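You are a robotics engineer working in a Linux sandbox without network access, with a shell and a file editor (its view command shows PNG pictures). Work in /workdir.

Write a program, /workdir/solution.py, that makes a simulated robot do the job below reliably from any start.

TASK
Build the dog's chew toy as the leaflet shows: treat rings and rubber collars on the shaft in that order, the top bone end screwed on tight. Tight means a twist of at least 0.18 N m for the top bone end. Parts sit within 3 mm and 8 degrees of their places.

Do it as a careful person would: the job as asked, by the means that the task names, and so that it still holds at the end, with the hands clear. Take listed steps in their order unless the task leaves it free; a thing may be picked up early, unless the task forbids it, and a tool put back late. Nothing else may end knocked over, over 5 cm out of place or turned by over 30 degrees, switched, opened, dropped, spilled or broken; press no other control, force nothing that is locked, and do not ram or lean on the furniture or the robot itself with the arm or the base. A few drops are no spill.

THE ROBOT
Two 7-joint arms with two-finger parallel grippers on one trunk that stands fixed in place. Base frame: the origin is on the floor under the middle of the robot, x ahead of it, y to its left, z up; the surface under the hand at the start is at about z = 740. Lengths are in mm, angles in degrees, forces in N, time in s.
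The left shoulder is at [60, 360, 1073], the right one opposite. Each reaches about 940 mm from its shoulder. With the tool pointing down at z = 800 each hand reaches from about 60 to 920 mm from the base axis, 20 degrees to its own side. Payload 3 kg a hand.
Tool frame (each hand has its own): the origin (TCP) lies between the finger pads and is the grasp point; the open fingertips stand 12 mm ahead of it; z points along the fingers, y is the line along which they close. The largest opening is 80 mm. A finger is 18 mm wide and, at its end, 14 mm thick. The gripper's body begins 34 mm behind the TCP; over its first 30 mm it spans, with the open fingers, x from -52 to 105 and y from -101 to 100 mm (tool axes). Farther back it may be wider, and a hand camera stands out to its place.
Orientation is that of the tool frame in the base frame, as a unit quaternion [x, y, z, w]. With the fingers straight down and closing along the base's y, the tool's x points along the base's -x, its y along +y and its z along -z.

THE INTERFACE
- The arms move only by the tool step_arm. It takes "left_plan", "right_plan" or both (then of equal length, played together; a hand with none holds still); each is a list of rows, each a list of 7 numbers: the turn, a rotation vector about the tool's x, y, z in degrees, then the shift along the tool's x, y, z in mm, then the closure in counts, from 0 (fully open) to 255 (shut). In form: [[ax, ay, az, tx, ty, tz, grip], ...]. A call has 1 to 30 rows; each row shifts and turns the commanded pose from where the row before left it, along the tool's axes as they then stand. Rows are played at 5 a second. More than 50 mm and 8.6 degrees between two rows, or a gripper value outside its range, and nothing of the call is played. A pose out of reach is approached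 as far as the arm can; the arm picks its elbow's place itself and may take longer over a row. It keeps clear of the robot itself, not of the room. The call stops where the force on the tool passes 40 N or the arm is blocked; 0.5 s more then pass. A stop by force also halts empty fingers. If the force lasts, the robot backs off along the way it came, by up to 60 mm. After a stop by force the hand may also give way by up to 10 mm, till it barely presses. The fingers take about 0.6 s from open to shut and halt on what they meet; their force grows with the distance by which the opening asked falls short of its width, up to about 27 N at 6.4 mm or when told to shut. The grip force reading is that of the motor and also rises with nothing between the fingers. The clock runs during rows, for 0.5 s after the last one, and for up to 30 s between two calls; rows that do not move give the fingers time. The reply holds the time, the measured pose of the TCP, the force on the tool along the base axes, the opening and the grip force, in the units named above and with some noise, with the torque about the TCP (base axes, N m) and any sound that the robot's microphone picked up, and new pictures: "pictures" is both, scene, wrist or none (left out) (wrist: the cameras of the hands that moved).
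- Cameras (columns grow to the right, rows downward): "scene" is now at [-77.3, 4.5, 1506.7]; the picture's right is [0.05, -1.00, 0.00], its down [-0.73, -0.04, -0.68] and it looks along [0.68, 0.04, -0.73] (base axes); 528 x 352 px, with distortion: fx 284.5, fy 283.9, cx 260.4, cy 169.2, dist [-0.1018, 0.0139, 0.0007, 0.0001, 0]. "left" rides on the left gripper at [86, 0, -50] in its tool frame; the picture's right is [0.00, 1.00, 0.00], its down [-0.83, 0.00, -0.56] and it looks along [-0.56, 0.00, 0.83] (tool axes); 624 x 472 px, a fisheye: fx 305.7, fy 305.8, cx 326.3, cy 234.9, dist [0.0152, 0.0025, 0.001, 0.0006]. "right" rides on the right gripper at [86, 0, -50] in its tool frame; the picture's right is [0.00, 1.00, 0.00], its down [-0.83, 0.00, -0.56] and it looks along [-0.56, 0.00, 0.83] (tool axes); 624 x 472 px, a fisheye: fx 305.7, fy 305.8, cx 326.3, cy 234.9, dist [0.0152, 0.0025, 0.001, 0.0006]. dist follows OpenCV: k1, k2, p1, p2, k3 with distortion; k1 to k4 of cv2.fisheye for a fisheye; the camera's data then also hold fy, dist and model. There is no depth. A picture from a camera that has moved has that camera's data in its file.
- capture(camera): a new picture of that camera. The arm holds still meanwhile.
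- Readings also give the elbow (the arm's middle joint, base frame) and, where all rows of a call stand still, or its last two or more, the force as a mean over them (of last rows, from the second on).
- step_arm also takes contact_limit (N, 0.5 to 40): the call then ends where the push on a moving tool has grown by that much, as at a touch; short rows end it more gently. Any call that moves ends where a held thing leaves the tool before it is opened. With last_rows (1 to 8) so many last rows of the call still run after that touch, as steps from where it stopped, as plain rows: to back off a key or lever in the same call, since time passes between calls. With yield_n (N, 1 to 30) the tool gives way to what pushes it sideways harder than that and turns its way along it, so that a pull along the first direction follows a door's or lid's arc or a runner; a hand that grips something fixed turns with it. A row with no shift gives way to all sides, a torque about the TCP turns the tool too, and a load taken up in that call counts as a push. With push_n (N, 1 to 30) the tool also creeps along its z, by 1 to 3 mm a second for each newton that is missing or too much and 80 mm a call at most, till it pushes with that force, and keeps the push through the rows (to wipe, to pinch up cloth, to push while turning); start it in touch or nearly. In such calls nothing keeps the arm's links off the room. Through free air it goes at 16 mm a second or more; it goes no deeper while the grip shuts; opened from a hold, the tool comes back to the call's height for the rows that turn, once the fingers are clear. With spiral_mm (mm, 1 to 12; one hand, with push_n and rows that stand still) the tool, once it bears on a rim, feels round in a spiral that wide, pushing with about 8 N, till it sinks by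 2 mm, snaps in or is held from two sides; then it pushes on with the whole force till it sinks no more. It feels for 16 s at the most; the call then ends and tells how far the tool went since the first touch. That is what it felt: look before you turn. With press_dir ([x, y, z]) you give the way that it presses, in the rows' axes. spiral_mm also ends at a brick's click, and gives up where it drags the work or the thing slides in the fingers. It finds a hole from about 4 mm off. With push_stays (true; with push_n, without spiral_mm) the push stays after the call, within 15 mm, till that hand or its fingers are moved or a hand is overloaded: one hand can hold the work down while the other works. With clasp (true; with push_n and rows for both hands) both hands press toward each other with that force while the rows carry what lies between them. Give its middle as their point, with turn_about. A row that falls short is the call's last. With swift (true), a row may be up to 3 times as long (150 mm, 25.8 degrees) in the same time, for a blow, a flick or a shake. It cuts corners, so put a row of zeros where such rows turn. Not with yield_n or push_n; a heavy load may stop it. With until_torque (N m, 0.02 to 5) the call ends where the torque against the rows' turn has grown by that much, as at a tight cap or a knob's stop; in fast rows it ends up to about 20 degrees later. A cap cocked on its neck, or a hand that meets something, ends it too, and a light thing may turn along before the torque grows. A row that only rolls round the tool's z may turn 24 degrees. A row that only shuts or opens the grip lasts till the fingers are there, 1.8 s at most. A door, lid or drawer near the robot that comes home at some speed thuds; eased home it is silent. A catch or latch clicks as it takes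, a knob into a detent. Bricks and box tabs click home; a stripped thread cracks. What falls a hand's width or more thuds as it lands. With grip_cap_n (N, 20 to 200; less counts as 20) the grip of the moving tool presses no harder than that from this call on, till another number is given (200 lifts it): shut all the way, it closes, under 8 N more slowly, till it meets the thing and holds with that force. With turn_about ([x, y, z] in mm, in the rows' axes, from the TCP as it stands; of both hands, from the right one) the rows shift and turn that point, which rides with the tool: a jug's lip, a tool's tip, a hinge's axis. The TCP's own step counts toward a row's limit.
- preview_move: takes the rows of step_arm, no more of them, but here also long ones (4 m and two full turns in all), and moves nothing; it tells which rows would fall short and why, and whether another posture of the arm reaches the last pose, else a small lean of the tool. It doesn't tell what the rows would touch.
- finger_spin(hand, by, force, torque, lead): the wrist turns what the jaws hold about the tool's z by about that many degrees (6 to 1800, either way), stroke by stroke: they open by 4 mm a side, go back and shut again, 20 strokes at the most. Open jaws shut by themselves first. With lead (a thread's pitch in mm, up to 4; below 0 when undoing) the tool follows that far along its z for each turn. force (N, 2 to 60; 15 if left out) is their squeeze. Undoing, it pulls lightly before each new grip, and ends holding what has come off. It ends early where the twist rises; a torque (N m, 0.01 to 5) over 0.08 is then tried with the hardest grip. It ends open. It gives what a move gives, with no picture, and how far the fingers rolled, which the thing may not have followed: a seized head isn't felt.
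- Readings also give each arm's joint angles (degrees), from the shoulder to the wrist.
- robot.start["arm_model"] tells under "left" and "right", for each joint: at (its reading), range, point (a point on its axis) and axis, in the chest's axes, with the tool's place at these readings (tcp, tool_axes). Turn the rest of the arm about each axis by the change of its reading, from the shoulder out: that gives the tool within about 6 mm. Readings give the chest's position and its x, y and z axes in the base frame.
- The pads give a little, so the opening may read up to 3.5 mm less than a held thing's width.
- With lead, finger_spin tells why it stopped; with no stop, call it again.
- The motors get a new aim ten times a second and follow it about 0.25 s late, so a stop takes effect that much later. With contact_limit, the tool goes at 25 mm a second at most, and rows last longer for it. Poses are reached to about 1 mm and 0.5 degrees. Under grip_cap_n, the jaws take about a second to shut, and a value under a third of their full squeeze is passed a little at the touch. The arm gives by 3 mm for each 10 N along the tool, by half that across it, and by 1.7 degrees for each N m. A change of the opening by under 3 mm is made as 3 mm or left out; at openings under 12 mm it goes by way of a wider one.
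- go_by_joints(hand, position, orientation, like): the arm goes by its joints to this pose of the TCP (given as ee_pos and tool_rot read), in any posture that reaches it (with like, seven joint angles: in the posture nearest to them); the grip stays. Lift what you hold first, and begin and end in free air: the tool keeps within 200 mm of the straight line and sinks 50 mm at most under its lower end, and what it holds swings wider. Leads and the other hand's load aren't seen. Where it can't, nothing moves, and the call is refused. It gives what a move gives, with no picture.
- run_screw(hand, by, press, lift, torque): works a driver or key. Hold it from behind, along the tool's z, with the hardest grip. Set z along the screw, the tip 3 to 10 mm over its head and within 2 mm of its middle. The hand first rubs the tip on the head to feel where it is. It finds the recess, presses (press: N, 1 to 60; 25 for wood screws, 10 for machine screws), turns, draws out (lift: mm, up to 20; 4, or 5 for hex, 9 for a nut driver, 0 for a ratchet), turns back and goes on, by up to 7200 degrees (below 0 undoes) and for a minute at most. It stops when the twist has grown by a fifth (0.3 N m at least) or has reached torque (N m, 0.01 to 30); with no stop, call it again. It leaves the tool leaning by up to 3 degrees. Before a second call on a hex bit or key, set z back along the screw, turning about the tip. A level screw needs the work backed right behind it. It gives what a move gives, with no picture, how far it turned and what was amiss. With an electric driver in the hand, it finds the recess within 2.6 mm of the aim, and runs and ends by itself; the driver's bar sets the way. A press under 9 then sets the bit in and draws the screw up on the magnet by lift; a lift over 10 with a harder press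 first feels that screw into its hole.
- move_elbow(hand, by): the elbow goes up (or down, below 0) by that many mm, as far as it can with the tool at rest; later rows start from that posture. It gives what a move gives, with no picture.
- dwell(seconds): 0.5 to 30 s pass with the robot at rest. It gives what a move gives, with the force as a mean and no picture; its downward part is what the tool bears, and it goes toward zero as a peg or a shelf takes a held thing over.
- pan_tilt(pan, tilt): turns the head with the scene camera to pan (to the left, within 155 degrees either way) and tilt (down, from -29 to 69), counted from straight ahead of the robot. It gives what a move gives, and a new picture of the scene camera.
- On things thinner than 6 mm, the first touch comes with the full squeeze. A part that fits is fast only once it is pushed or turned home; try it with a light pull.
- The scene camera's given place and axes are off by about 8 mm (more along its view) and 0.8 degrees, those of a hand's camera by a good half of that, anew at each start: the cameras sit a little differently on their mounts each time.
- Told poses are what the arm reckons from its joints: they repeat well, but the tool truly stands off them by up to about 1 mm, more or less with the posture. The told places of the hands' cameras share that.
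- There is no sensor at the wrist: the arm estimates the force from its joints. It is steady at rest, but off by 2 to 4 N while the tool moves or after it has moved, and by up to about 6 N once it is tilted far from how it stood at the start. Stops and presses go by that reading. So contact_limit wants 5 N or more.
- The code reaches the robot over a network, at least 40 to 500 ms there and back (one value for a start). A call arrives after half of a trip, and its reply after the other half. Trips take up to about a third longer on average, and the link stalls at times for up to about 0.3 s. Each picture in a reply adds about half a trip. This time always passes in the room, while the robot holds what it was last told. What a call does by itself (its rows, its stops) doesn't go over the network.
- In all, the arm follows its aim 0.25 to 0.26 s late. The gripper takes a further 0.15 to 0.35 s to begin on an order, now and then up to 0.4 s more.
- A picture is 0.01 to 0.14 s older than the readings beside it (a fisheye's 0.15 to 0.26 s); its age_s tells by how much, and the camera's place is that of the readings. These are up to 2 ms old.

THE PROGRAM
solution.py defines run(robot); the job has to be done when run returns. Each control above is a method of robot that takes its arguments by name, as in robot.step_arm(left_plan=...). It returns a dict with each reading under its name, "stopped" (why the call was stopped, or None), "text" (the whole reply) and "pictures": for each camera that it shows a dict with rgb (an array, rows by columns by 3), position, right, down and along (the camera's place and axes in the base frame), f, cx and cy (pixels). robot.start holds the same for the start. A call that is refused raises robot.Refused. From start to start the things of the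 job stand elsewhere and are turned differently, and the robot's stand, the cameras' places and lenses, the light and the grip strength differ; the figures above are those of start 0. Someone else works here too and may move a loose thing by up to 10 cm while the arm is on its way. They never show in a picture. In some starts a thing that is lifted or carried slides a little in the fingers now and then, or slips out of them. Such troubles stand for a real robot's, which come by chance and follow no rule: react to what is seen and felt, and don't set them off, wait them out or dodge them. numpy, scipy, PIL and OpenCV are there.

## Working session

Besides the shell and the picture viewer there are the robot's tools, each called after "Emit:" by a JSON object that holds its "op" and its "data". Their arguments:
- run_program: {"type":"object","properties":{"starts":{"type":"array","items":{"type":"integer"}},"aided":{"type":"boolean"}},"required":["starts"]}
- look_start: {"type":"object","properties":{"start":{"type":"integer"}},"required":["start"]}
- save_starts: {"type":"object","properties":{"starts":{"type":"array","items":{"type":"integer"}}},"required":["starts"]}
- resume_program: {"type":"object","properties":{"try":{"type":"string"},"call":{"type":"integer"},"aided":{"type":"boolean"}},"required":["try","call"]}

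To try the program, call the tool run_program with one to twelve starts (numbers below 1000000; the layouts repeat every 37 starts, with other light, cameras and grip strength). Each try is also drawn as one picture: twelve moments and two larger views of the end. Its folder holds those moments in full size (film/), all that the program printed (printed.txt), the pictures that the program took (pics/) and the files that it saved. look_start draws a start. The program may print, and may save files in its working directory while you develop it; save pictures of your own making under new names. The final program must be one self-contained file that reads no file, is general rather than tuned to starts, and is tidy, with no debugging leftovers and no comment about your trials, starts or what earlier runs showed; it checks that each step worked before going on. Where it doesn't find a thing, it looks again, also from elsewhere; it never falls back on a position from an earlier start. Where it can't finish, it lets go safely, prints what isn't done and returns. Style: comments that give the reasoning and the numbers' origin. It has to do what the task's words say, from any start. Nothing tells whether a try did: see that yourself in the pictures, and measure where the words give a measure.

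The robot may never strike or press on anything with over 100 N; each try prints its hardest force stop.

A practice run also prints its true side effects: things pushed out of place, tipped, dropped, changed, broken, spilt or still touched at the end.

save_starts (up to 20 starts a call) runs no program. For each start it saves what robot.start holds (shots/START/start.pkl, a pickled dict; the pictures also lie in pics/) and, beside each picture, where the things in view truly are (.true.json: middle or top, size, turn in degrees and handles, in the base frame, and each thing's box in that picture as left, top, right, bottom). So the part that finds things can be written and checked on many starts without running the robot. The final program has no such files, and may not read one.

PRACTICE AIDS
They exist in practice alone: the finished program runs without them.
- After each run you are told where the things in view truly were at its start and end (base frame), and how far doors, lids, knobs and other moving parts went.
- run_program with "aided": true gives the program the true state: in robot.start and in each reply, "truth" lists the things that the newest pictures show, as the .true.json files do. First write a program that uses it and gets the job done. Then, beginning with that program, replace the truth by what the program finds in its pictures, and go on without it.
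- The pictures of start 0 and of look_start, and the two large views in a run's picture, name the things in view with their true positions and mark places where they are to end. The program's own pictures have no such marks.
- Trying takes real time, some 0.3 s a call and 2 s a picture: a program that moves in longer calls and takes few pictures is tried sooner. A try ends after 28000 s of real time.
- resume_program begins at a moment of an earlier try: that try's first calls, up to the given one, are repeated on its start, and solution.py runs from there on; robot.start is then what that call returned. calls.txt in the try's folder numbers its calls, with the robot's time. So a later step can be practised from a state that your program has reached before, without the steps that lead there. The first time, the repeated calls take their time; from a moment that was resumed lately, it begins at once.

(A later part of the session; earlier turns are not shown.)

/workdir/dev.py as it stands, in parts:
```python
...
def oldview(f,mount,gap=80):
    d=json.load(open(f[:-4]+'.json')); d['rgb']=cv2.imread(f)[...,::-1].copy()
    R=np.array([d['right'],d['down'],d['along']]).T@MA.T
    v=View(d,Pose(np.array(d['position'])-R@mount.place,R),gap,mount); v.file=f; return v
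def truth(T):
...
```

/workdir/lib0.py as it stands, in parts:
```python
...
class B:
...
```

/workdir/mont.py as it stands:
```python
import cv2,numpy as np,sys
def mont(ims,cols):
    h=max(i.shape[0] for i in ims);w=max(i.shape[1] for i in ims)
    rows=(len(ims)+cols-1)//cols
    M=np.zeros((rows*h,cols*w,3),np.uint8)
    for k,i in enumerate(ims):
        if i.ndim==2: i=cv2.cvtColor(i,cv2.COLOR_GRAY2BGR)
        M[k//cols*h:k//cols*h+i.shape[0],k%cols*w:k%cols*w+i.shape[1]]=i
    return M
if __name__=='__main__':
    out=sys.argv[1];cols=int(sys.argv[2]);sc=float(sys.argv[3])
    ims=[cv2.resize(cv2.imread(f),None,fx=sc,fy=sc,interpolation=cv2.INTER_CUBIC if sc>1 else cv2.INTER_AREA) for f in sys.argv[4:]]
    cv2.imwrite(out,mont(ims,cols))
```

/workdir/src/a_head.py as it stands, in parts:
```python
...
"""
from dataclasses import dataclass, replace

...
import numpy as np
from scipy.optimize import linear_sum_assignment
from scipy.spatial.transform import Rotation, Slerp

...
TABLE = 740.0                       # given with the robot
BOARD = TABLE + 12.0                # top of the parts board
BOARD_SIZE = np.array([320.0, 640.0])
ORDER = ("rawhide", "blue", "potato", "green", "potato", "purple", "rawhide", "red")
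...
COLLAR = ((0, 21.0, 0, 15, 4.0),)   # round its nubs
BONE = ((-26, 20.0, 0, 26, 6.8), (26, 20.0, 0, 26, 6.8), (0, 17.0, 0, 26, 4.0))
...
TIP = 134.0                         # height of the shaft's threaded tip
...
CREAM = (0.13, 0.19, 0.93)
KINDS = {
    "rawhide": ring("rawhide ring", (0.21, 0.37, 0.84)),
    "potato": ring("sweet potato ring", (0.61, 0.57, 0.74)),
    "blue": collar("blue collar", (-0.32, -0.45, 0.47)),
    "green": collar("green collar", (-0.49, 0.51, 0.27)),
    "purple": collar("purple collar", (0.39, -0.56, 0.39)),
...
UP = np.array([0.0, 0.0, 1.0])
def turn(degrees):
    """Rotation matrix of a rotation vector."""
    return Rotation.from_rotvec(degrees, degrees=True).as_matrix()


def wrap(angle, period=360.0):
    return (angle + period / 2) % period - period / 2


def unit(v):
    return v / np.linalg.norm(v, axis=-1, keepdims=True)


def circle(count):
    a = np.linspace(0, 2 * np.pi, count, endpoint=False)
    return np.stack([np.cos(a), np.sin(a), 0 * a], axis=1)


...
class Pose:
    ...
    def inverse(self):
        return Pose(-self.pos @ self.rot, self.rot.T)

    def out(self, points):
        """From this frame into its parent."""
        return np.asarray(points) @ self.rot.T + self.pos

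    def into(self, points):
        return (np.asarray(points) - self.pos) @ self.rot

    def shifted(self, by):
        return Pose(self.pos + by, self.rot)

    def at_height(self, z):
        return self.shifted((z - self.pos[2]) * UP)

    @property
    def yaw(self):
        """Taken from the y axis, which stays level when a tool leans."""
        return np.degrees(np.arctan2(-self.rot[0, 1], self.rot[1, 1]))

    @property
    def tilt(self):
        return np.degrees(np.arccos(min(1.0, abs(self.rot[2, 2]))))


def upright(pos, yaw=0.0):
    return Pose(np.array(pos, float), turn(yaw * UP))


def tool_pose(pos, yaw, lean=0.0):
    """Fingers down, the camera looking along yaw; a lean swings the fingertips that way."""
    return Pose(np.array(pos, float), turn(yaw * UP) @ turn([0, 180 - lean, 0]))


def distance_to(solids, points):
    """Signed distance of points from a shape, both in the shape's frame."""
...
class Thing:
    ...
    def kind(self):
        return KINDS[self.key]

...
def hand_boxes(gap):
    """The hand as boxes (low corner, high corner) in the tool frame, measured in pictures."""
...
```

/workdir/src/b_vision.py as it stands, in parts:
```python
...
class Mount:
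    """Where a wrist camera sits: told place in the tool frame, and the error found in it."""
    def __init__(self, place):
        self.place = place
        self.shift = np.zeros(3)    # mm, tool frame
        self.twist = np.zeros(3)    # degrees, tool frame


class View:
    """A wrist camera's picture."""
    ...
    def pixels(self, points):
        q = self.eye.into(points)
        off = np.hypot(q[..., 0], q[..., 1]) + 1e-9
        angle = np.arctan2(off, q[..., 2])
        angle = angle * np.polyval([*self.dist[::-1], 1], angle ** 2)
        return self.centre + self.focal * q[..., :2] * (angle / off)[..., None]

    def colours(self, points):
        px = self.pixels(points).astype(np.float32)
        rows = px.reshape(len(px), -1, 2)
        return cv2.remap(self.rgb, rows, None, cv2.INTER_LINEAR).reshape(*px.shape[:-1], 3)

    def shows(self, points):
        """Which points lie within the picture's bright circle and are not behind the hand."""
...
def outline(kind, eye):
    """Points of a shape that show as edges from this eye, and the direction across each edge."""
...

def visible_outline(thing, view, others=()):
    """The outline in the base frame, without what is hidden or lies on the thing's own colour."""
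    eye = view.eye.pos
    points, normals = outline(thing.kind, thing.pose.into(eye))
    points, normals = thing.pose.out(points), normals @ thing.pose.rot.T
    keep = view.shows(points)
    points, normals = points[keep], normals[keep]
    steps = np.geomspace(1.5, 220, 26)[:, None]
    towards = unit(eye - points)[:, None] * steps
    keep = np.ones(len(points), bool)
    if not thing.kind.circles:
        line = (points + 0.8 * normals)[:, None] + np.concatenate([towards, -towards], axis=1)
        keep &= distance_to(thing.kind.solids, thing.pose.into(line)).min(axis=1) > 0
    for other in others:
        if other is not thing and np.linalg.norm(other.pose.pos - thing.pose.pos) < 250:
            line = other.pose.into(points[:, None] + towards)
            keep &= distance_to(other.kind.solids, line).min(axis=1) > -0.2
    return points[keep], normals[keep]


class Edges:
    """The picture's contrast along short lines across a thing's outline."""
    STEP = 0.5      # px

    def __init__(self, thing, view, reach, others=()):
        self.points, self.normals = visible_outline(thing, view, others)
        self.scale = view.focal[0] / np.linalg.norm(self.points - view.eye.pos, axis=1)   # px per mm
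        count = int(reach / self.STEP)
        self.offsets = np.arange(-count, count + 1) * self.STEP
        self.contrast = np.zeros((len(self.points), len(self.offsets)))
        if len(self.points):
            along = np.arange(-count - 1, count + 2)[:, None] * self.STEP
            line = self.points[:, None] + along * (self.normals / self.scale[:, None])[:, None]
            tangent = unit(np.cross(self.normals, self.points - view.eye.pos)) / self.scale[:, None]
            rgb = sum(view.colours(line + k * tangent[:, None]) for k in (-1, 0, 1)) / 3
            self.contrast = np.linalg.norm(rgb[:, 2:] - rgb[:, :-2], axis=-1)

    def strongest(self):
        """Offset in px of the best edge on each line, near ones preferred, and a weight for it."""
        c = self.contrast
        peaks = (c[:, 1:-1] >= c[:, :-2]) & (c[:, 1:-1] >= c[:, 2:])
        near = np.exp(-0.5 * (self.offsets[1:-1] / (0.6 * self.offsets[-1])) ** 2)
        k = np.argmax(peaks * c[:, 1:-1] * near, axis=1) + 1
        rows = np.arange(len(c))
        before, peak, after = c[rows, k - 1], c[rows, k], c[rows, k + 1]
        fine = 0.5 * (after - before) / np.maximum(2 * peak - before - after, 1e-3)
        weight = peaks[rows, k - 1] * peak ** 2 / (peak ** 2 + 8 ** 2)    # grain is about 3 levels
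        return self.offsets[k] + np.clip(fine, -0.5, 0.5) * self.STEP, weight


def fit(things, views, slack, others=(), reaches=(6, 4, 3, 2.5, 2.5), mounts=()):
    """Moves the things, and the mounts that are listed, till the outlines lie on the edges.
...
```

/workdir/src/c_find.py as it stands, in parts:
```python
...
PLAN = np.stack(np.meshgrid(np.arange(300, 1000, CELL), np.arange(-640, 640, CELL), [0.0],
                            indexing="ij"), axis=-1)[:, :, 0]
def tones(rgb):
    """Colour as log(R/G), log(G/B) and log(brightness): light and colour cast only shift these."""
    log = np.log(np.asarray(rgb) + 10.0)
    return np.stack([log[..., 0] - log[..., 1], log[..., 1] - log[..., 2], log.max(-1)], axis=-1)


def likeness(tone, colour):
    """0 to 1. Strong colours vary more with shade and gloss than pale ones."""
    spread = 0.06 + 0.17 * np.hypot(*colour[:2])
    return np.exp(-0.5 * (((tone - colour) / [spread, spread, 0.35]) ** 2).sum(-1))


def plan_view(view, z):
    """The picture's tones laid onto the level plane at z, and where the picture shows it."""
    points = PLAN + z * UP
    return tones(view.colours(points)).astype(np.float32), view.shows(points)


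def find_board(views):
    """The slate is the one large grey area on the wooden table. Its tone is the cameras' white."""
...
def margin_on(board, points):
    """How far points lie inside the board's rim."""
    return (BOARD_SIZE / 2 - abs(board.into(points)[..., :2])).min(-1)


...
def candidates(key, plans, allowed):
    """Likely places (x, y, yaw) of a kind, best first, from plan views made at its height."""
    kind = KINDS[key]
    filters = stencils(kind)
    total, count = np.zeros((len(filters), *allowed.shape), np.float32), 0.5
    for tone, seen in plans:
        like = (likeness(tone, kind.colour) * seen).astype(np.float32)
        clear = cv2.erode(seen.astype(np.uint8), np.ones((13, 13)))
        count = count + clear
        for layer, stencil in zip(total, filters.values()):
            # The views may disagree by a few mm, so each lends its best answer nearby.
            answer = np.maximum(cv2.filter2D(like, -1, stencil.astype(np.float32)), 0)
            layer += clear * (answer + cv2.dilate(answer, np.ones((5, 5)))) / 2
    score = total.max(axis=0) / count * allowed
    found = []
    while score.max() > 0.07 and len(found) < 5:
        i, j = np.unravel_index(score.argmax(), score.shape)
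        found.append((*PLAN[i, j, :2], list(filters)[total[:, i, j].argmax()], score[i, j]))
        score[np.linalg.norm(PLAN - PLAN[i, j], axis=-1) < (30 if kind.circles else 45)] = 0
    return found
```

```bash
cd /workdir && python3 - <<'E'
s=open('src/a_head.py').read()
s=s.replace("from scipy.optimize import linear_sum_assignment","from scipy.optimize import least_squares").replace("from dataclasses import dataclass, replace","from dataclasses import dataclass").replace("import Rotation, Slerp","import Rotation")
s=s.replace('''def wrap(''','''def turn_of(rot):
    return Rotation.from_matrix(rot).as_rotvec(degrees=True)


def wrap(''')
s=s.replace('''    @property
    def yaw(self):''','''    def turned(self, degrees, about):
        """Turned by a rotation vector about a point, both in the parent frame."""
        return Pose(about + turn(degrees) @ (self.pos - about), turn(degrees) @ self.rot)

    @property
    def yaw(self):''')
open('src/a_head.py','w').write(s)
s=open('src/b_vision.py').read()
s=s.replace("""        self.twist = np.zeros(3)    # degrees, tool frame
""","""        self.twist = np.zeros(3)    # degrees, tool frame
        self.white = None           # the board's tone in this camera
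""")
open('src/b_vision.py','w').write(s)
s=open('src/c_find.py').read()
s=s.replace("list(filters)[total[:, i, j].argmax()], score[i, j]))","list(filters)[total[:, i, j].argmax()], score[i, j]))")
s+='''

def align_cameras(views, mounts):
    """A first correction of the mounts: each collar has to be at one place in all pictures."""
    keys = [key for key, kind in KINDS.items() if kind.solids is COLLAR]
    z = BOARD + COLLAR[0][3]
    places, sightings = np.zeros((len(keys), 2)), []
    for view in views:
        tone, seen = plan_view(view, z)
        for k, key in enumerate(keys):
            for x, y, _, score in candidates(key, [(tone - view.mount.white, seen)], seen)[:1]:
                if score > 0.25:
                    places[k] = x, y
                    sightings.append((k, view, view.pixels(np.array([x, y, z]))))

    def misfit(v):
        errors = v[places.size:].reshape(-1, 6)
        for mount, e in zip(mounts, errors):
            mount.shift, mount.twist = 5 * e[:3], 0.4 * e[3:]       # about as far off as told
        off = [view.pixels(np.array([*v[2 * k:2 * k + 2], z])) - px for k, view, px in sightings]
        return np.concatenate([np.ravel(off) / 1.5, 0.5 * errors.ravel()])

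    misfit(least_squares(misfit, np.r_[places.ravel(), np.zeros(6 * len(mounts))], loss="soft_l1").x)


# How far a pose may give in a fit: x, y, z and the turns about them.
LYING = np.array([6, 6, 0.02, 0.01, 0.01, 10])
TILTED = np.array([6, 6, 2, 6, 6, 10])


def resting_poses(x, y, yaw, board):
    """The ways that a thing seen at x, y can lie: on the board, on the table, or across the rim."""
    margin = margin_on(board, [x, y, BOARD])
    if margin > -8:
        yield upright([x, y, BOARD], yaw), LYING
    if margin < -15:
        yield upright([x, y, TABLE], yaw), LYING
    if -35 < margin < 12:
        local = board.into([x, y, BOARD])[:2]
        axis = np.argmin(BOARD_SIZE / 2 - abs(local))
        outward = board.rot[:, axis] * np.sign(local[axis])
        for tilt in (18, 30):
            pose = upright([x, y, BOARD - 2], yaw)
            yield pose.turned(tilt * np.cross(UP, outward), pose.pos + 10 * UP), TILTED


def colour_match(thing, views, others=()):
    """How much the thing's upper face has its kind's colour, in the view that shows it best."""
    radius, height = (13, thing.height) if thing.kind.circles else (32, BONE[0][3])
    spots = radius * circle(16) + height * UP
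    spots = thing.pose.out(spots[distance_to(thing.kind.solids, spots) < 0.3])
    best = 0.0
    for view in views:
        seen = spots[view.shows(spots) & in_sight(spots, view, [o for o in others if o is not thing])]
        if len(seen):
            tone = np.median(tones(view.colours(seen)), axis=0) - view.mount.white
            best = max(best, likeness(np.r_[tone[:2], thing.kind.colour[2]], thing.kind.colour))
    return best


def find_loose(key, count, views, plans, board, taken):
    """Up to count things of a kind that lie about, away from those that are taken."""
    allowed = board.into(PLAN)[..., 0] < BOARD_SIZE[0] / 2 + 45       # the leaflet stands behind
    found = []
    for x, y, yaw, score in candidates(key, plans, allowed)[:count + 2]:
        if any(np.hypot(*(t.pose.pos[:2] - (x, y))) < 30 for t in taken):
            continue
        tries = []
        for pose, slack in resting_poses(x, y, yaw, board):
            thing = Thing(key, pose)
            quality = fit([thing], views, slack, taken, reaches=(10, 7, 5, 3, 2.5, 2.5))[0]
            if slack is LYING or thing.pose.tilt > 8:
                tries.append((quality + 0.03 * (slack is LYING), thing))
        if tries:
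            quality, thing = max(tries, key=lambda t: t[0])
            if quality > 0.45 and colour_match(thing, views, taken) > 0.15:
                found.append((quality + score, thing))
    return [thing for _, thing in sorted(found, key=lambda t: -t[0])[:count]]


def stack_on(shaft, count):
    """The first parts of the order as they sit on the shaft."""
    parts, z = [], BONE[0][3]
    for key in ORDER[:count]:
        parts.append(Thing(key, shaft.pose @ upright(z * UP)))
        z += parts[-1].height
    return parts


def find_shaft(count, views, board):
    """The shaft with count parts on it: found by its bone end if bare, else by the uppermost part."""
    bare = Thing("shaft", upright([0, 0, BOARD]))
    mark = stack_on(bare, count)[-1] if count else bare
    z = mark.pose.pos[2] + (mark.height if count else 13)
    plans = [(tone - view.mount.white, seen) for view in views for tone, seen in [plan_view(view, z)]]
    best, found = 0.5, None
    for x, y, yaw, _ in candidates(mark.key, plans, margin_on(board, PLAN) > -120)[:3]:
        floor = BOARD if margin_on(board, [x, y, BOARD]) > -5 else TABLE
        for yaw in range(0, 180, 20) if count else (yaw,):
            shaft = Thing("shaft", upright([x, y, floor], yaw))
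            for reaches in ((10, 7, 5), (3, 2.5, 2.5)):
                quality = fit([shaft], views, LYING, stack_on(shaft, count), reaches)[0]
            tip = shaft.pose.out([(TIP - 2) * UP])
            cream = [likeness(tones(view.colours(tip)) - view.mount.white, CREAM)[0]
                     for view in views if view.shows(tip)[0]]
            quality += 0.3 * np.mean(cream or [0]) - 0.1
            if quality > best:
                best, found = quality, shaft
    return found
'''
open('src/c_find.py','w').write(s)
s=open('src/b_vision.py').read()
a=s.index("def visible_outline"); b=s.index("class Edges")
s=s[:a]+'''STEPS = np.geomspace(1.5, 220, 26)[:, None]       # along a line of sight


def in_sight(points, view, others):
    """Which points none of the other things hides."""
    line = points[:, None] + unit(view.eye.pos - points)[:, None] * STEPS
    seen = np.ones(len(points), bool)
    for other in others if len(points) else ():
        if np.linalg.norm(other.pose.pos - points[0]) < 250:
            seen &= distance_to(other.kind.solids, other.pose.into(line)).min(axis=1) > -0.2
    return seen


def visible_outline(thing, view, others=()):
    """The outline in the base frame, without what is hidden or lies on the thing's own colour."""
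    eye = thing.pose.into(view.eye.pos)
    points, normals = outline(thing.kind, eye)
    if not thing.kind.circles:
        line = (points + 0.8 * normals)[:, None] + unit(eye - points)[:, None] * np.r_[STEPS, -STEPS]
        outer = distance_to(thing.kind.solids, line).min(axis=1) > 0
        points, normals = points[outer], normals[outer]
    points, normals = thing.pose.out(points), normals @ thing.pose.rot.T
    keep = view.shows(points)
    keep[keep] = in_sight(points[keep], view, [o for o in others if o is not thing])
    return points[keep], normals[keep]


'''+s[b:]
open('src/b_vision.py','w').write(s)
E
cat > src/d_arm.py <<'E'


# ---------------------------------------------------------------- the arms

TRAVEL = BOARD + TIP + 60       # at this height a hand and its load pass over the toy


class Setback(Exception):
    """A step went wrong in a way that a new look and another go may mend."""


class Link:
    """The robot and its latest readings."""

    def __init__(self, robot):
        self.robot, self.readings = robot, robot.start

    def step(self, **arguments):
        self.readings = self.robot.step_arm(**arguments)
        return self.readings["stopped"]


class Arm:
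    def __init__(self, link, name):
        self.link, self.name = link, name
        self.side = 1 if name == "left" else -1
        model = link.readings["arm_model"][name]
        self.shoulder = np.add(link.readings["chest position"], model["point"][0])
        self.mount = Mount(self.pose.into(link.readings["pictures"][name]["position"]))
        self.home = tool_pose([420, 500 * self.side, 1030], 0)      # out of the other arm's way
        self.opening = self.gap
        self.load = None        # the thing in the hand
        self.hold = None        # and its pose in the tool frame

    def reading(self, name):
        return self.link.readings[f"{self.name}_{name}"]

    @property
    def pose(self):
        return Pose(np.array(self.reading("ee_pos")), Rotation.from_quat(self.reading("tool_rot")).as_matrix())

    @property
    def gap(self):
        return self.reading("finger_gap")

    def look(self):
        picture = self.link.robot.capture(camera=self.name)["pictures"][self.name]
        return View(picture, self.pose, self.gap, self.mount)

    # The arm's build, from arm_model: the last joint sits 207 mm behind the TCP and 88 mm beside
    # the wrist, and the wrist gets 719 mm from the shoulder.

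    def wrist(self, tool):
        joint = tool.out([0, 0, -207])
        inward = tool.into(self.shoulder) * [1, 1, 0]
        return joint + 88 * tool.rot @ unit(inward)

    def reaches(self, tool):
        return np.linalg.norm(self.wrist(tool) - self.shoulder) < 709 and abs(self.winding(tool)) < 150

    def bearing(self, point):
        return np.degrees(np.arctan2(point[1] - self.shoulder[1], point[0] - self.shoulder[0]))

    def winding(self, tool):
        """The hand's yaw from the middle of the last joint's range, which runs 164 degrees each way."""
        return wrap(tool.yaw - self.bearing(tool.pos) + 45 * self.side)

    def path(self, start, goal, step):
        """Poses along a straight line; the hand turns the way round that its last joint allows."""
        spin = (self.winding(goal) - self.winding(start)) + (self.bearing(goal.pos) - self.bearing(start.pos))
        rest = turn_of(start.rot.T @ turn(-spin * UP) @ goal.rot)
        count = int(max(np.linalg.norm(goal.pos - start.pos) / step,
                        (abs(spin) + np.linalg.norm(rest)) / (step / 5))) + 1
        return [Pose(start.pos + t * (goal.pos - start.pos), turn(t * spin * UP) @ start.rot @ turn(t * rest))
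                for t in np.arange(1, count + 1) / count]

    def rows(self, poses):
        grip = float(np.clip(255 * (1 - self.opening / 80), 0, 255))
        steps = [a.inverse() @ b for a, b in zip([self.pose, *poses], poses)]
        return [[*turn_of(s.rot).tolist(), *s.pos.tolist(), grip] for s in steps]

    def play(self, poses, **options):
        """Runs through the poses and lets the arm settle. Returns why it was stopped, or None."""
        rows = self.rows([*poses, poses[-1]])
        for k in range(0, len(rows), 30):
            stopped = self.link.step(**{f"{self.name}_plan": rows[k:k + 30]}, **options)
            if self.load and not self.holds():
                name, self.load = self.load.kind.name, None
                raise Setback(f"the {name} is no longer between the fingers")
            if stopped:
                return stopped
        return None

    def holds(self):
        return self.gap > max(self.load.kind.squeeze, 0.5 * self.load.kind.width) - 1

    def feel_to(self, goal, step=4, limit=6):
        """A slow move that ends at a touch. Returns whether it did."""
        return bool(self.play(self.path(self.pose, goal, step), contact_limit=limit))

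    def go(self, goal, tolerance=2.5, step=40):
        """Rows count from the commanded pose, which the arm may miss, so the rest is made up."""
        for _ in range(4):
            stopped = self.play(self.path(self.pose, goal, step))
            if stopped:
                raise Setback(f"the {self.name} arm was stopped: {stopped}")
            miss = goal.inverse() @ self.pose
            if np.linalg.norm(miss.pos) < tolerance and np.linalg.norm(turn_of(miss.rot)) < 1:
                return
        if np.linalg.norm(miss.pos) > tolerance + 3:
            raise Setback(f"the {self.name} arm falls short of its goal")

    def waypoints(self, goal):
        """Straight up, across over everything, straight down."""
        ends = [pose.at_height(max(pose.pos[2], TRAVEL)) for pose in (self.pose, goal)]
        return ends[self.pose.pos[2] > TRAVEL - 4:] + [goal][goal.pos[2] >= TRAVEL:]

    def travel(self, goal):
        for pose in self.waypoints(goal):
            self.go(pose)

    def can_travel(self, goal):
        stops = [self.pose, *self.waypoints(goal)]
        poses = [pose for a, b in zip(stops, stops[1:]) for pose in self.path(a, b, 200)]
        reply = self.link.robot.preview_move(**{f"{self.name}_plan": self.rows(poses)})
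        return f"{self.name} hand would fall short" not in reply

    def park(self):
        if np.linalg.norm(self.pose.pos - self.home.pos) > 20:
            self.travel(self.home)

    def sink_to(self, goal):
        """Comes down on a pose exactly. The joints stick at small steps from rest, but keep one
        offset while they move one way, so the last millimetres go in stages that each correct it."""
        for above in (9, 6, 3, 0):
            stopped = self.play(self.path(self.pose, goal.shifted(above * UP), 15))
            if stopped:
                raise Setback(f"the {self.name} arm was stopped: {stopped}")

    def set_fingers(self, opening):
        self.opening = opening
        self.link.step(**{f"{self.name}_plan": self.rows([self.pose] * 5)})

    def release(self):
        width, self.load = self.load.kind.width, None
        self.set_fingers(width + 16)

    def placing(self, pos, yaw_by=0.0):
        """The tool pose that has the load's underside level and at pos."""
        load = self.pose @ self.hold
        level = np.cross(load.rot[:, 2], UP)
        level *= load.tilt / max(np.linalg.norm(level), 1e-9)
        return self.pose.turned(level, load.pos).turned(yaw_by * UP, load.pos).shifted(pos - load.pos)
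E
cat > src/e_plan.py <<'E'


# ---------------------------------------------------------------- planning

def hand_points(gap):
    """Points all over the hand's surface, closer together than the shaft is thick."""
    points = []
    for low, high in hand_boxes(gap):
        axes = [np.linspace(a, b, int((b - a) / 9) + 2) for a, b in zip(low, high)]
        grid = np.stack(np.meshgrid(*axes), axis=-1).reshape(-1, 3)
        points.append(grid[(np.isclose(grid, low) | np.isclose(grid, high)).any(axis=1)])
    return np.concatenate(points)


def clearance(arm, tool, hand, things, board):
    """The least distance of the hand, the wrist and the forearm from the things and the leaflet.

    Hands come straight down, so where the lowest pose is clear the way to it is clear too.
    """
    wrist = arm.wrist(tool)
    across = unit(np.cross(tool.rot[:, 2], arm.shoulder - wrist))
    forearm = unit(arm.shoulder - wrist)
    balls = np.array([*(tool.out([0, 0, -z]) for z in (140, 175, 210, 245)),
                      *(wrist + a * forearm + b * across for a in (0, 50, 100, 160) for b in (-70, 0, 70))])
    points = np.r_[tool.out(hand), balls]
    radii = np.r_[np.zeros(len(hand)), np.full(len(balls), 52.0)]
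    # The leaflet and its twin stand 20 mm or more behind the board and lean back by 22 degrees.
    wall = BOARD_SIZE[0] / 2 + 20 + np.minimum(0.4 * (points[:, 2] - TABLE), 70)
    least = (wall - board.into(points)[:, 0] - radii).min()
    for thing in things:
        near = points[:, 2] - radii < thing.pose.pos[2] + thing.height + 30
        if near.any() and np.hypot(*(thing.pose.pos - tool.pos)[:2]) < 400:
            least = min(least, (distance_to(thing.kind.solids, thing.pose.into(points[near])) - radii[near]).min())
    return least


def over_ground(tool, hand, board):
    points = tool.out(hand)
    return (points[:, 2] - np.where(margin_on(board, points) > -3, BOARD, TABLE)).min()


def opening_for(thing):
    return thing.kind.width + 14


def grips(thing):
    """Ways to hold a thing, as (awkwardness, tool pose in the thing's frame).

    A grip along the thing's axis has awkwardness 0; leaning ones reach farther and pass the shaft.
    """
    fingers = hand_boxes(opening_for(thing))[5::2]
    corners = np.array([[x, y, high[2]] for low, high in fingers for x in (low[0], high[0]) for y in (low[1], high[1])])
    yaws, rolls, height = range(0, 360, 10), (0,), 13.5
    if thing.key == "top":      # across the waist, and high enough to clear the collar under it later
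        yaws, rolls, height = (0, 180), (0, -5, 5, -10, 10), 18.5
    for lean in (0, 10, 16, 22, 28, 33, -10, -18, -26, -34, -42):
        for roll in rolls:
            tilt = tool_pose([0, 0, 0], 0, lean) @ Pose(np.zeros(3), turn([roll, 0, 0]))
            z = max(height, 1.5 - tilt.out(corners)[:, 2].min())
            for yaw in yaws:
                yield abs(lean) + 3 * abs(roll) + 10 * (lean < 0), upright(z * UP, yaw) @ tilt


def best_grip(arm, thing, others, board, square=False, refused=()):
    """The cheapest clear grip within the arm's reach as (cost, grip), or None."""
    hand = hand_points(opening_for(thing))
    options = []
    for awkward, grip in grips(thing):
        tool = thing.pose @ grip
        aside = abs(wrap(tool.yaw - arm.bearing(tool.pos)))
        if arm.reaches(tool) and not (square and awkward) and not any(np.allclose(grip.rot, r.rot) for r in refused):
            options.append((awkward + 30 * (awkward > 0) + 0.03 * aside, grip, tool))
    best = None
    for cost, grip, tool in sorted(options, key=lambda option: option[0]):
        if best and cost >= best[0]:
            break
        room = clearance(arm, tool, hand, others, board)
        if room > 2.5 and over_ground(tool, hand, board) > 0.5:
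            cost += 1.5 * max(0, 14 - room) + 10 * max(0, 6 - room)
            if not best or cost < best[0]:
                best = cost, grip
    return best


def free_spot(arm, thing, grip, takers, others, board):
    """Where on the board the arm can set a thing down so that a taker can grip it squarely."""
    hand = hand_points(opening_for(thing))
    spots = board.out([[x, y, 0] for x in range(-115, 100, 20) for y in range(-270, 271, 20)])

    def cost(spot):
        crowding = sum(max(0, (150 if t.key == "shaft" else 100) - np.hypot(*(t.pose.pos - spot)[:2])) for t in others)
        return 6 * crowding + np.linalg.norm(spot - thing.pose.pos)

    for spot in sorted(spots, key=cost):
        if any(distance_to(t.kind.solids, t.pose.into(spot + 5 * UP)) < (62 if thing.key == "top" else 42)
               for t in others):
            continue
        for aside in (0, 30, -30, 60, -60, 90, -90):
            leaning_back = grip.rot[:2, 2] @ grip.rot[:2, 0] > 0.05
            placed = Thing(thing.key, upright(spot, arm.bearing(spot) + aside + 180 * leaning_back - grip.yaw))
            tool = placed.pose @ grip
            if arm.reaches(tool.shifted(15 * unit(spot - arm.shoulder))) and clearance(arm, tool, hand, others, board) > 12:
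                farther = [(taker, Thing(thing.key, placed.pose.shifted(15 * unit((spot - taker.shoulder) * [1, 1, 0]))))
                           for taker in takers]
                plans = [best_grip(taker, there, others, board, square=True) for taker, there in farther]
                if any(plan and plan[0] < 8 for plan in plans):
                    return placed.pose
                break
    return None


def station(arm, shaft, board):
    """The hand's pose over the shaft, or None if out of reach. The camera should see both lobes
    of the bone end, and the dark board behind the tip."""
    hand, best = hand_points(66), None
    for aside in range(-90, 91, 10):
        yaw = arm.bearing(shaft.pose.pos) + aside
        low = tool_pose(shaft.pose.out((TIP - 30) * UP), yaw)
        if arm.reaches(low) and arm.reaches(low.shifted(155 * UP)) and clearance(arm, low, hand, [], board) > 3:
            behind = upright(shaft.pose.pos, yaw).out([125, 0, 0])
            cost = (0.1 * abs(aside) + 10 * np.cos(np.radians(yaw - shaft.pose.yaw)) ** 2
                    + 0.5 * np.clip(20 - margin_on(board, behind), 0, 60))
            if not best or cost < best[0]:
                best = cost, low.shifted(90 * UP)
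    return best and best[1]
E
cat > t4.py <<'E'
from dev import *
import pickle,time
class FakeRobot:
    def __init__(s,n): s.start=pickle.load(open(f'shots/{n}/start.pkl','rb'))
tot=0
for n in range(37):
    L=Link(FakeRobot(n)); arms=[Arm(L,h) for h in('left','right')]
    J=json.load(open(f'shots/{n}/pics/000_scene.true.json'))['things']; T=truth(J); B=[t for t in J if 'board' in t['name']]
    if B: board=upright([*B[0]['centre'][:2],752],B[0]['yaw']+90)
    else: board=find_board([oldview(f'shots/{n}/pics/000_{h}.png',a.mount) for h,a in zip(('left','right'),arms)])
    shaft=T[0]; loose=T[1:]; out=''; t0=time.time()
    takers=[a for a in arms if station(a,shaft,board)]
    for k in range(9):
        th=loose[0]; oth=loose[1:]+[shaft]+stack_on(shaft,k)
        P=[(p[0]+(0 if a in takers else 30),a,p[1]) for a in arms for p in [best_grip(a,th,oth,board)] if p]
        if not P: out+=f' {th.key[:3]}:NONE'; loose=loose[1:]; continue
        c,a,g=min(P,key=lambda p:p[0]); tool=th.pose@g
        room=clearance(a,tool,hand_points(opening_for(th)),oth,board)
        if g.tilt>.1 or a not in takers:
            sp=free_spot(a,th,g,takers,oth,board); tot+=1
            out+=f' {th.key[:3]}:{a.name[0]}{g.tilt:.0f}'+('' if sp else '!NOSPOT')
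        else: out+=' .'
        if room<8: out+=f'(room {room:.0f})'
        loose=loose[1:]
    print(n,''.join(a.name[0] for a in takers),out,'%.1fs'%(time.time()-t0))
print(tot)
E
python3 t4.py
```

```text
0 lr  . . . . . . . . top:r34(room 7) 0.4s
1 r  raw:r10 blu:l0 pot:r34 . . . raw:l0 red:l10 top:r22 2.5s
2 lr  . . pot:l10 . . . . . . 0.4s
3 lr  . . . . . . . red:l16 . 0.4s
4 lr  . . . . . . . . top:l28 0.5s
5 lr  . . . . . . .(room 3) . . 0.5s
6 l  raw:r0 . . gre:r0 . . . red:r10 . 2.7s
7 lr  . . pot:l10 . . . . red:r10 top:l34(room 5) 0.7s
8 lr  raw:r16 . . . . . . red:NONE . 0.4s
9 lr  raw:r10 . . . .(room 6) . raw:l42 . top:NONE 0.9s
10 r  . . pot:l0 .(room 7) . . . . top:NONE 1.5s
11 lr  . . . . . . . . top:l10 0.5s
12 l  raw:r0 . . . . . . red:r0 top:NONE 0.9s
13 r  raw:r16 . . . . . . . top:r16 0.5s
14 lr  raw:r10 . . . . . . . top:r42 0.6s
15 lr  . . . . . . . red:r10 top:l10 0.5s
16 r  . . pot:l0 . . pur:l0 raw:l0 . top:l30(room 6) 1.9s
17 lr  . . pot:l28 . . . . . . 0.4s
18 lr  raw:r22 blu:r10 . . . . . . . 0.7s
19 lr  raw:r10 . . . . . raw:l10 . top:l10 0.6s
20 lr  raw:r16 . pot:l10 . . . . . top:NONE 0.8s
21 lr  . . pot:l10 . . . . red:r10 top:r42 0.7s
22 l  raw:r0 . . . pot:r0 pur:l16 raw:l10 red:r10 . 2.6s
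23 lr  . . . . . . raw:r10 . top:r10 0.5s
24 lr  . . . . . . . red:l10 .(room 6) 0.4s
25 lr  raw:NONE . . . . . . red:r10 top:l10(room 3) 0.6s
26 lr  . . . . . . . red:NONE top:l10 0.4s
27 lr  . blu:r10 . . . . . . top:l10 0.6s
28 lr  raw:r10 . . gre:l10 . . . red:r16 . 0.6s
29 lr  raw:r16 . . . . . raw:l10 red:r10 . 0.7s
30 lr  . blu:l10 . . . . raw:l16 red:r16 . 1.0s
31 lr  . . . . . . . red:l10 . 0.4s
32 lr  raw:r16 . pot:l10 . . . raw:NONE . . 0.8s
33 lr  . . . .(room 6) pot:r10 . raw:r34 . top:r5(room 7) 0.7s
34 lr  . . . . . . . red:NONE top:NONE 0.4s
35 lr  . . . . . . raw:r22(room 5) . top:l10(room 6) 0.5s
36 lr  . . . . . . . red:l10 top:r11 0.4s
76
```

```bash
cd /workdir && cat > t5.py <<'E'
from dev import *
import pickle,time
class FakeRobot:
    def __init__(s,n): s.start=pickle.load(open(f'shots/{n}/start.pkl','rb'))
for n,k in [(8,7),(9,8),(10,8),(12,8),(20,8),(25,0),(26,7),(32,6),(34,7),(34,8),(0,8),(4,8),(7,8),(14,8),(21,8),(5,6)]:
    L=Link(FakeRobot(n)); arms=[Arm(L,h) for h in('left','right')]
    J=json.load(open(f'shots/{n}/pics/000_scene.true.json'))['things']; T=truth(J); B=[t for t in J if 'board' in t['name']]
    board=upright([*B[0]['centre'][:2],752],B[0]['yaw']+90)
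    shaft=T[0]; th=T[1+k]; oth=T[2+k:]+[shaft]+stack_on(shaft,k); hand=hand_points(opening_for(th))
    far=upright([2000,0,752])
    print(n,th.key,th.pose.pos,round(th.pose.yaw),'board',board.into(th.pose.pos)[:2].round(),'from shaft',(th.pose.pos-shaft.pose.pos)[:2],round(shaft.pose.yaw))
    R=[]
    for a in arms:
        for aw,g in grips(th):
            tool=th.pose@g; st=np.linalg.norm(a.wrist(tool)-a.shoulder)
            if st<722 and abs(a.winding(tool))<150:
                c=(clearance(a,tool,hand,oth,far),clearance(a,tool,hand,[],board),over_ground(tool,hand,board))
                R.append((min(c[0],c[1],c[2]*4+2,712-st),a.name,round(tool.yaw),g.tilt.round(),aw,st.round(),np.round(c,1)))
    for r in sorted(R,key=lambda r:-r[0])[:2]: print('     ',*r[1:])
E
python3 t5.py
```

```text
8 red [847. -27. 752.] 169 board [113.  15.] from shaft [163.   9.] -92
      right 59 28.0 28 712.0 [9.  5.9 1.5]
      right 49 28.0 28 706.0 [-0.7 15.7  1.5]
9 top [747. -72. 752.] -93 board [10.  8.] from shaft [60.  5.] -93
      left -96 33.0 48 706.0 [-3.9 83.8 -0.5]
      left -93 33.0 33 692.0 [-4.  89.1 -0.1]
10 top [814.  -1. 752.] -69 board [137. -19.] from shaft [157. 259.] -49
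      left -64 34.0 63 677.0 [192.3  -4.8   0.6]
      left -64 30.0 58 682.0 [190.2  -6.1   1.5]
12 top [816. -43. 752.] 108 board [132. -51.] from shaft [ 178. -229.] -136
      left -68 24.0 52 711.0 [ 8.9 -5.   1.5]
      right -68 24.0 52 716.0 [100.7  -5.    1.5]
20 top [851.   0. 752.] 155 board [119.   1.] from shaft [169.   7.] -88
      left -30 30.0 58 714.0 [ 3.3 28.2  1.5]
      left -30 34.0 63 706.0 [-4.2 30.2  0.6]
25 rawhide [878. -57. 752.] -88 board [141. -48.] from shaft [193. -39.] -87
      right -148 34.0 44 709.0 [-4.6 14.1  1.5]
      right -148 42.0 52 701.0 [-5.  14.4  1.5]
26 red [857.  18. 752.] -52 board [119. -61.] from shaft [168. -63.] -91
      right -152 42.0 52 710.0 [ 9.6 37.9  1.5]
      right -162 42.0 52 710.0 [ 3.7 43.5  1.5]
32 rawhide [860.  24. 752.] 113 board [125.  -6.] from shaft [175.  -6.] -90
      left -47 28.0 28 718.0 [-2.   7.9  1.5]
      left -57 33.0 33 717.0 [ 9.3 -1.1 -2.1]
34 red [879. -95. 752.] 46 board [150. -24.] from shaft [198.  15.] 79
      right 176 26.0 36 713.0 [-4.4  0.5  1.5]
      right 16 22.0 22 717.0 [ 2.6 17.1  1.5]
34 top [799. -63. 752.] 103 board [72. 14.] from shaft [118.  47.] 79
      left -75 28.0 43 708.0 [ 2.  41.2  1.5]
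      left -74 33.0 48 703.0 [ 3.4 40.3 -0.5]
0 top [808. -65. 752.] -112 board [ 125. -107.] from shaft [ 173. -110.] -91
      right 63 30.0 58 653.0 [70.8  5.7  1.5]
      right 63 34.0 63 648.0 [71.   6.9  0.6]
4 top [741.  82. 752.] -126 board [51. 34.] from shaft [104. -32.] 4
      left 54 34.0 44 695.0 [14.4 40.6  3.5]
      left -126 28.0 28 686.0 [ 9.6 44.   3.7]
7 top [654.  84. 752.] -178 board [-30. 169.] from shaft [23. 90.] 87
      left 9 43.0 82 701.0 [ 8.  68.9  1.5]
      left 8 35.0 74 673.0 [ 7.7 95.4  1.5]
14 top [714.   4. 752.] -66 board [25. 64.] from shaft [76. 63.] -91
      right 114 42.0 52 699.0 [11.1 94.7  3.6]
      left -71 30.0 58 625.0 [ 9.7 78.7  1.5]
21 top [643.  41. 752.] -17 board [-41.  97.] from shaft [ 4. 97.] -87
      left 163 42.0 52 505.0 [  9.  205.2   3.6]
      right 163 42.0 52 572.0 [  9.  205.2   3.6]
5 rawhide [701. -32. 752.] -89 board [13. 17.] from shaft [63. 17.] -90
      right -29 26.0 36 696.0 [10.4 91.1  1.5]
      right -39 34.0 44 699.0 [ 8.  78.5  1.5]
```

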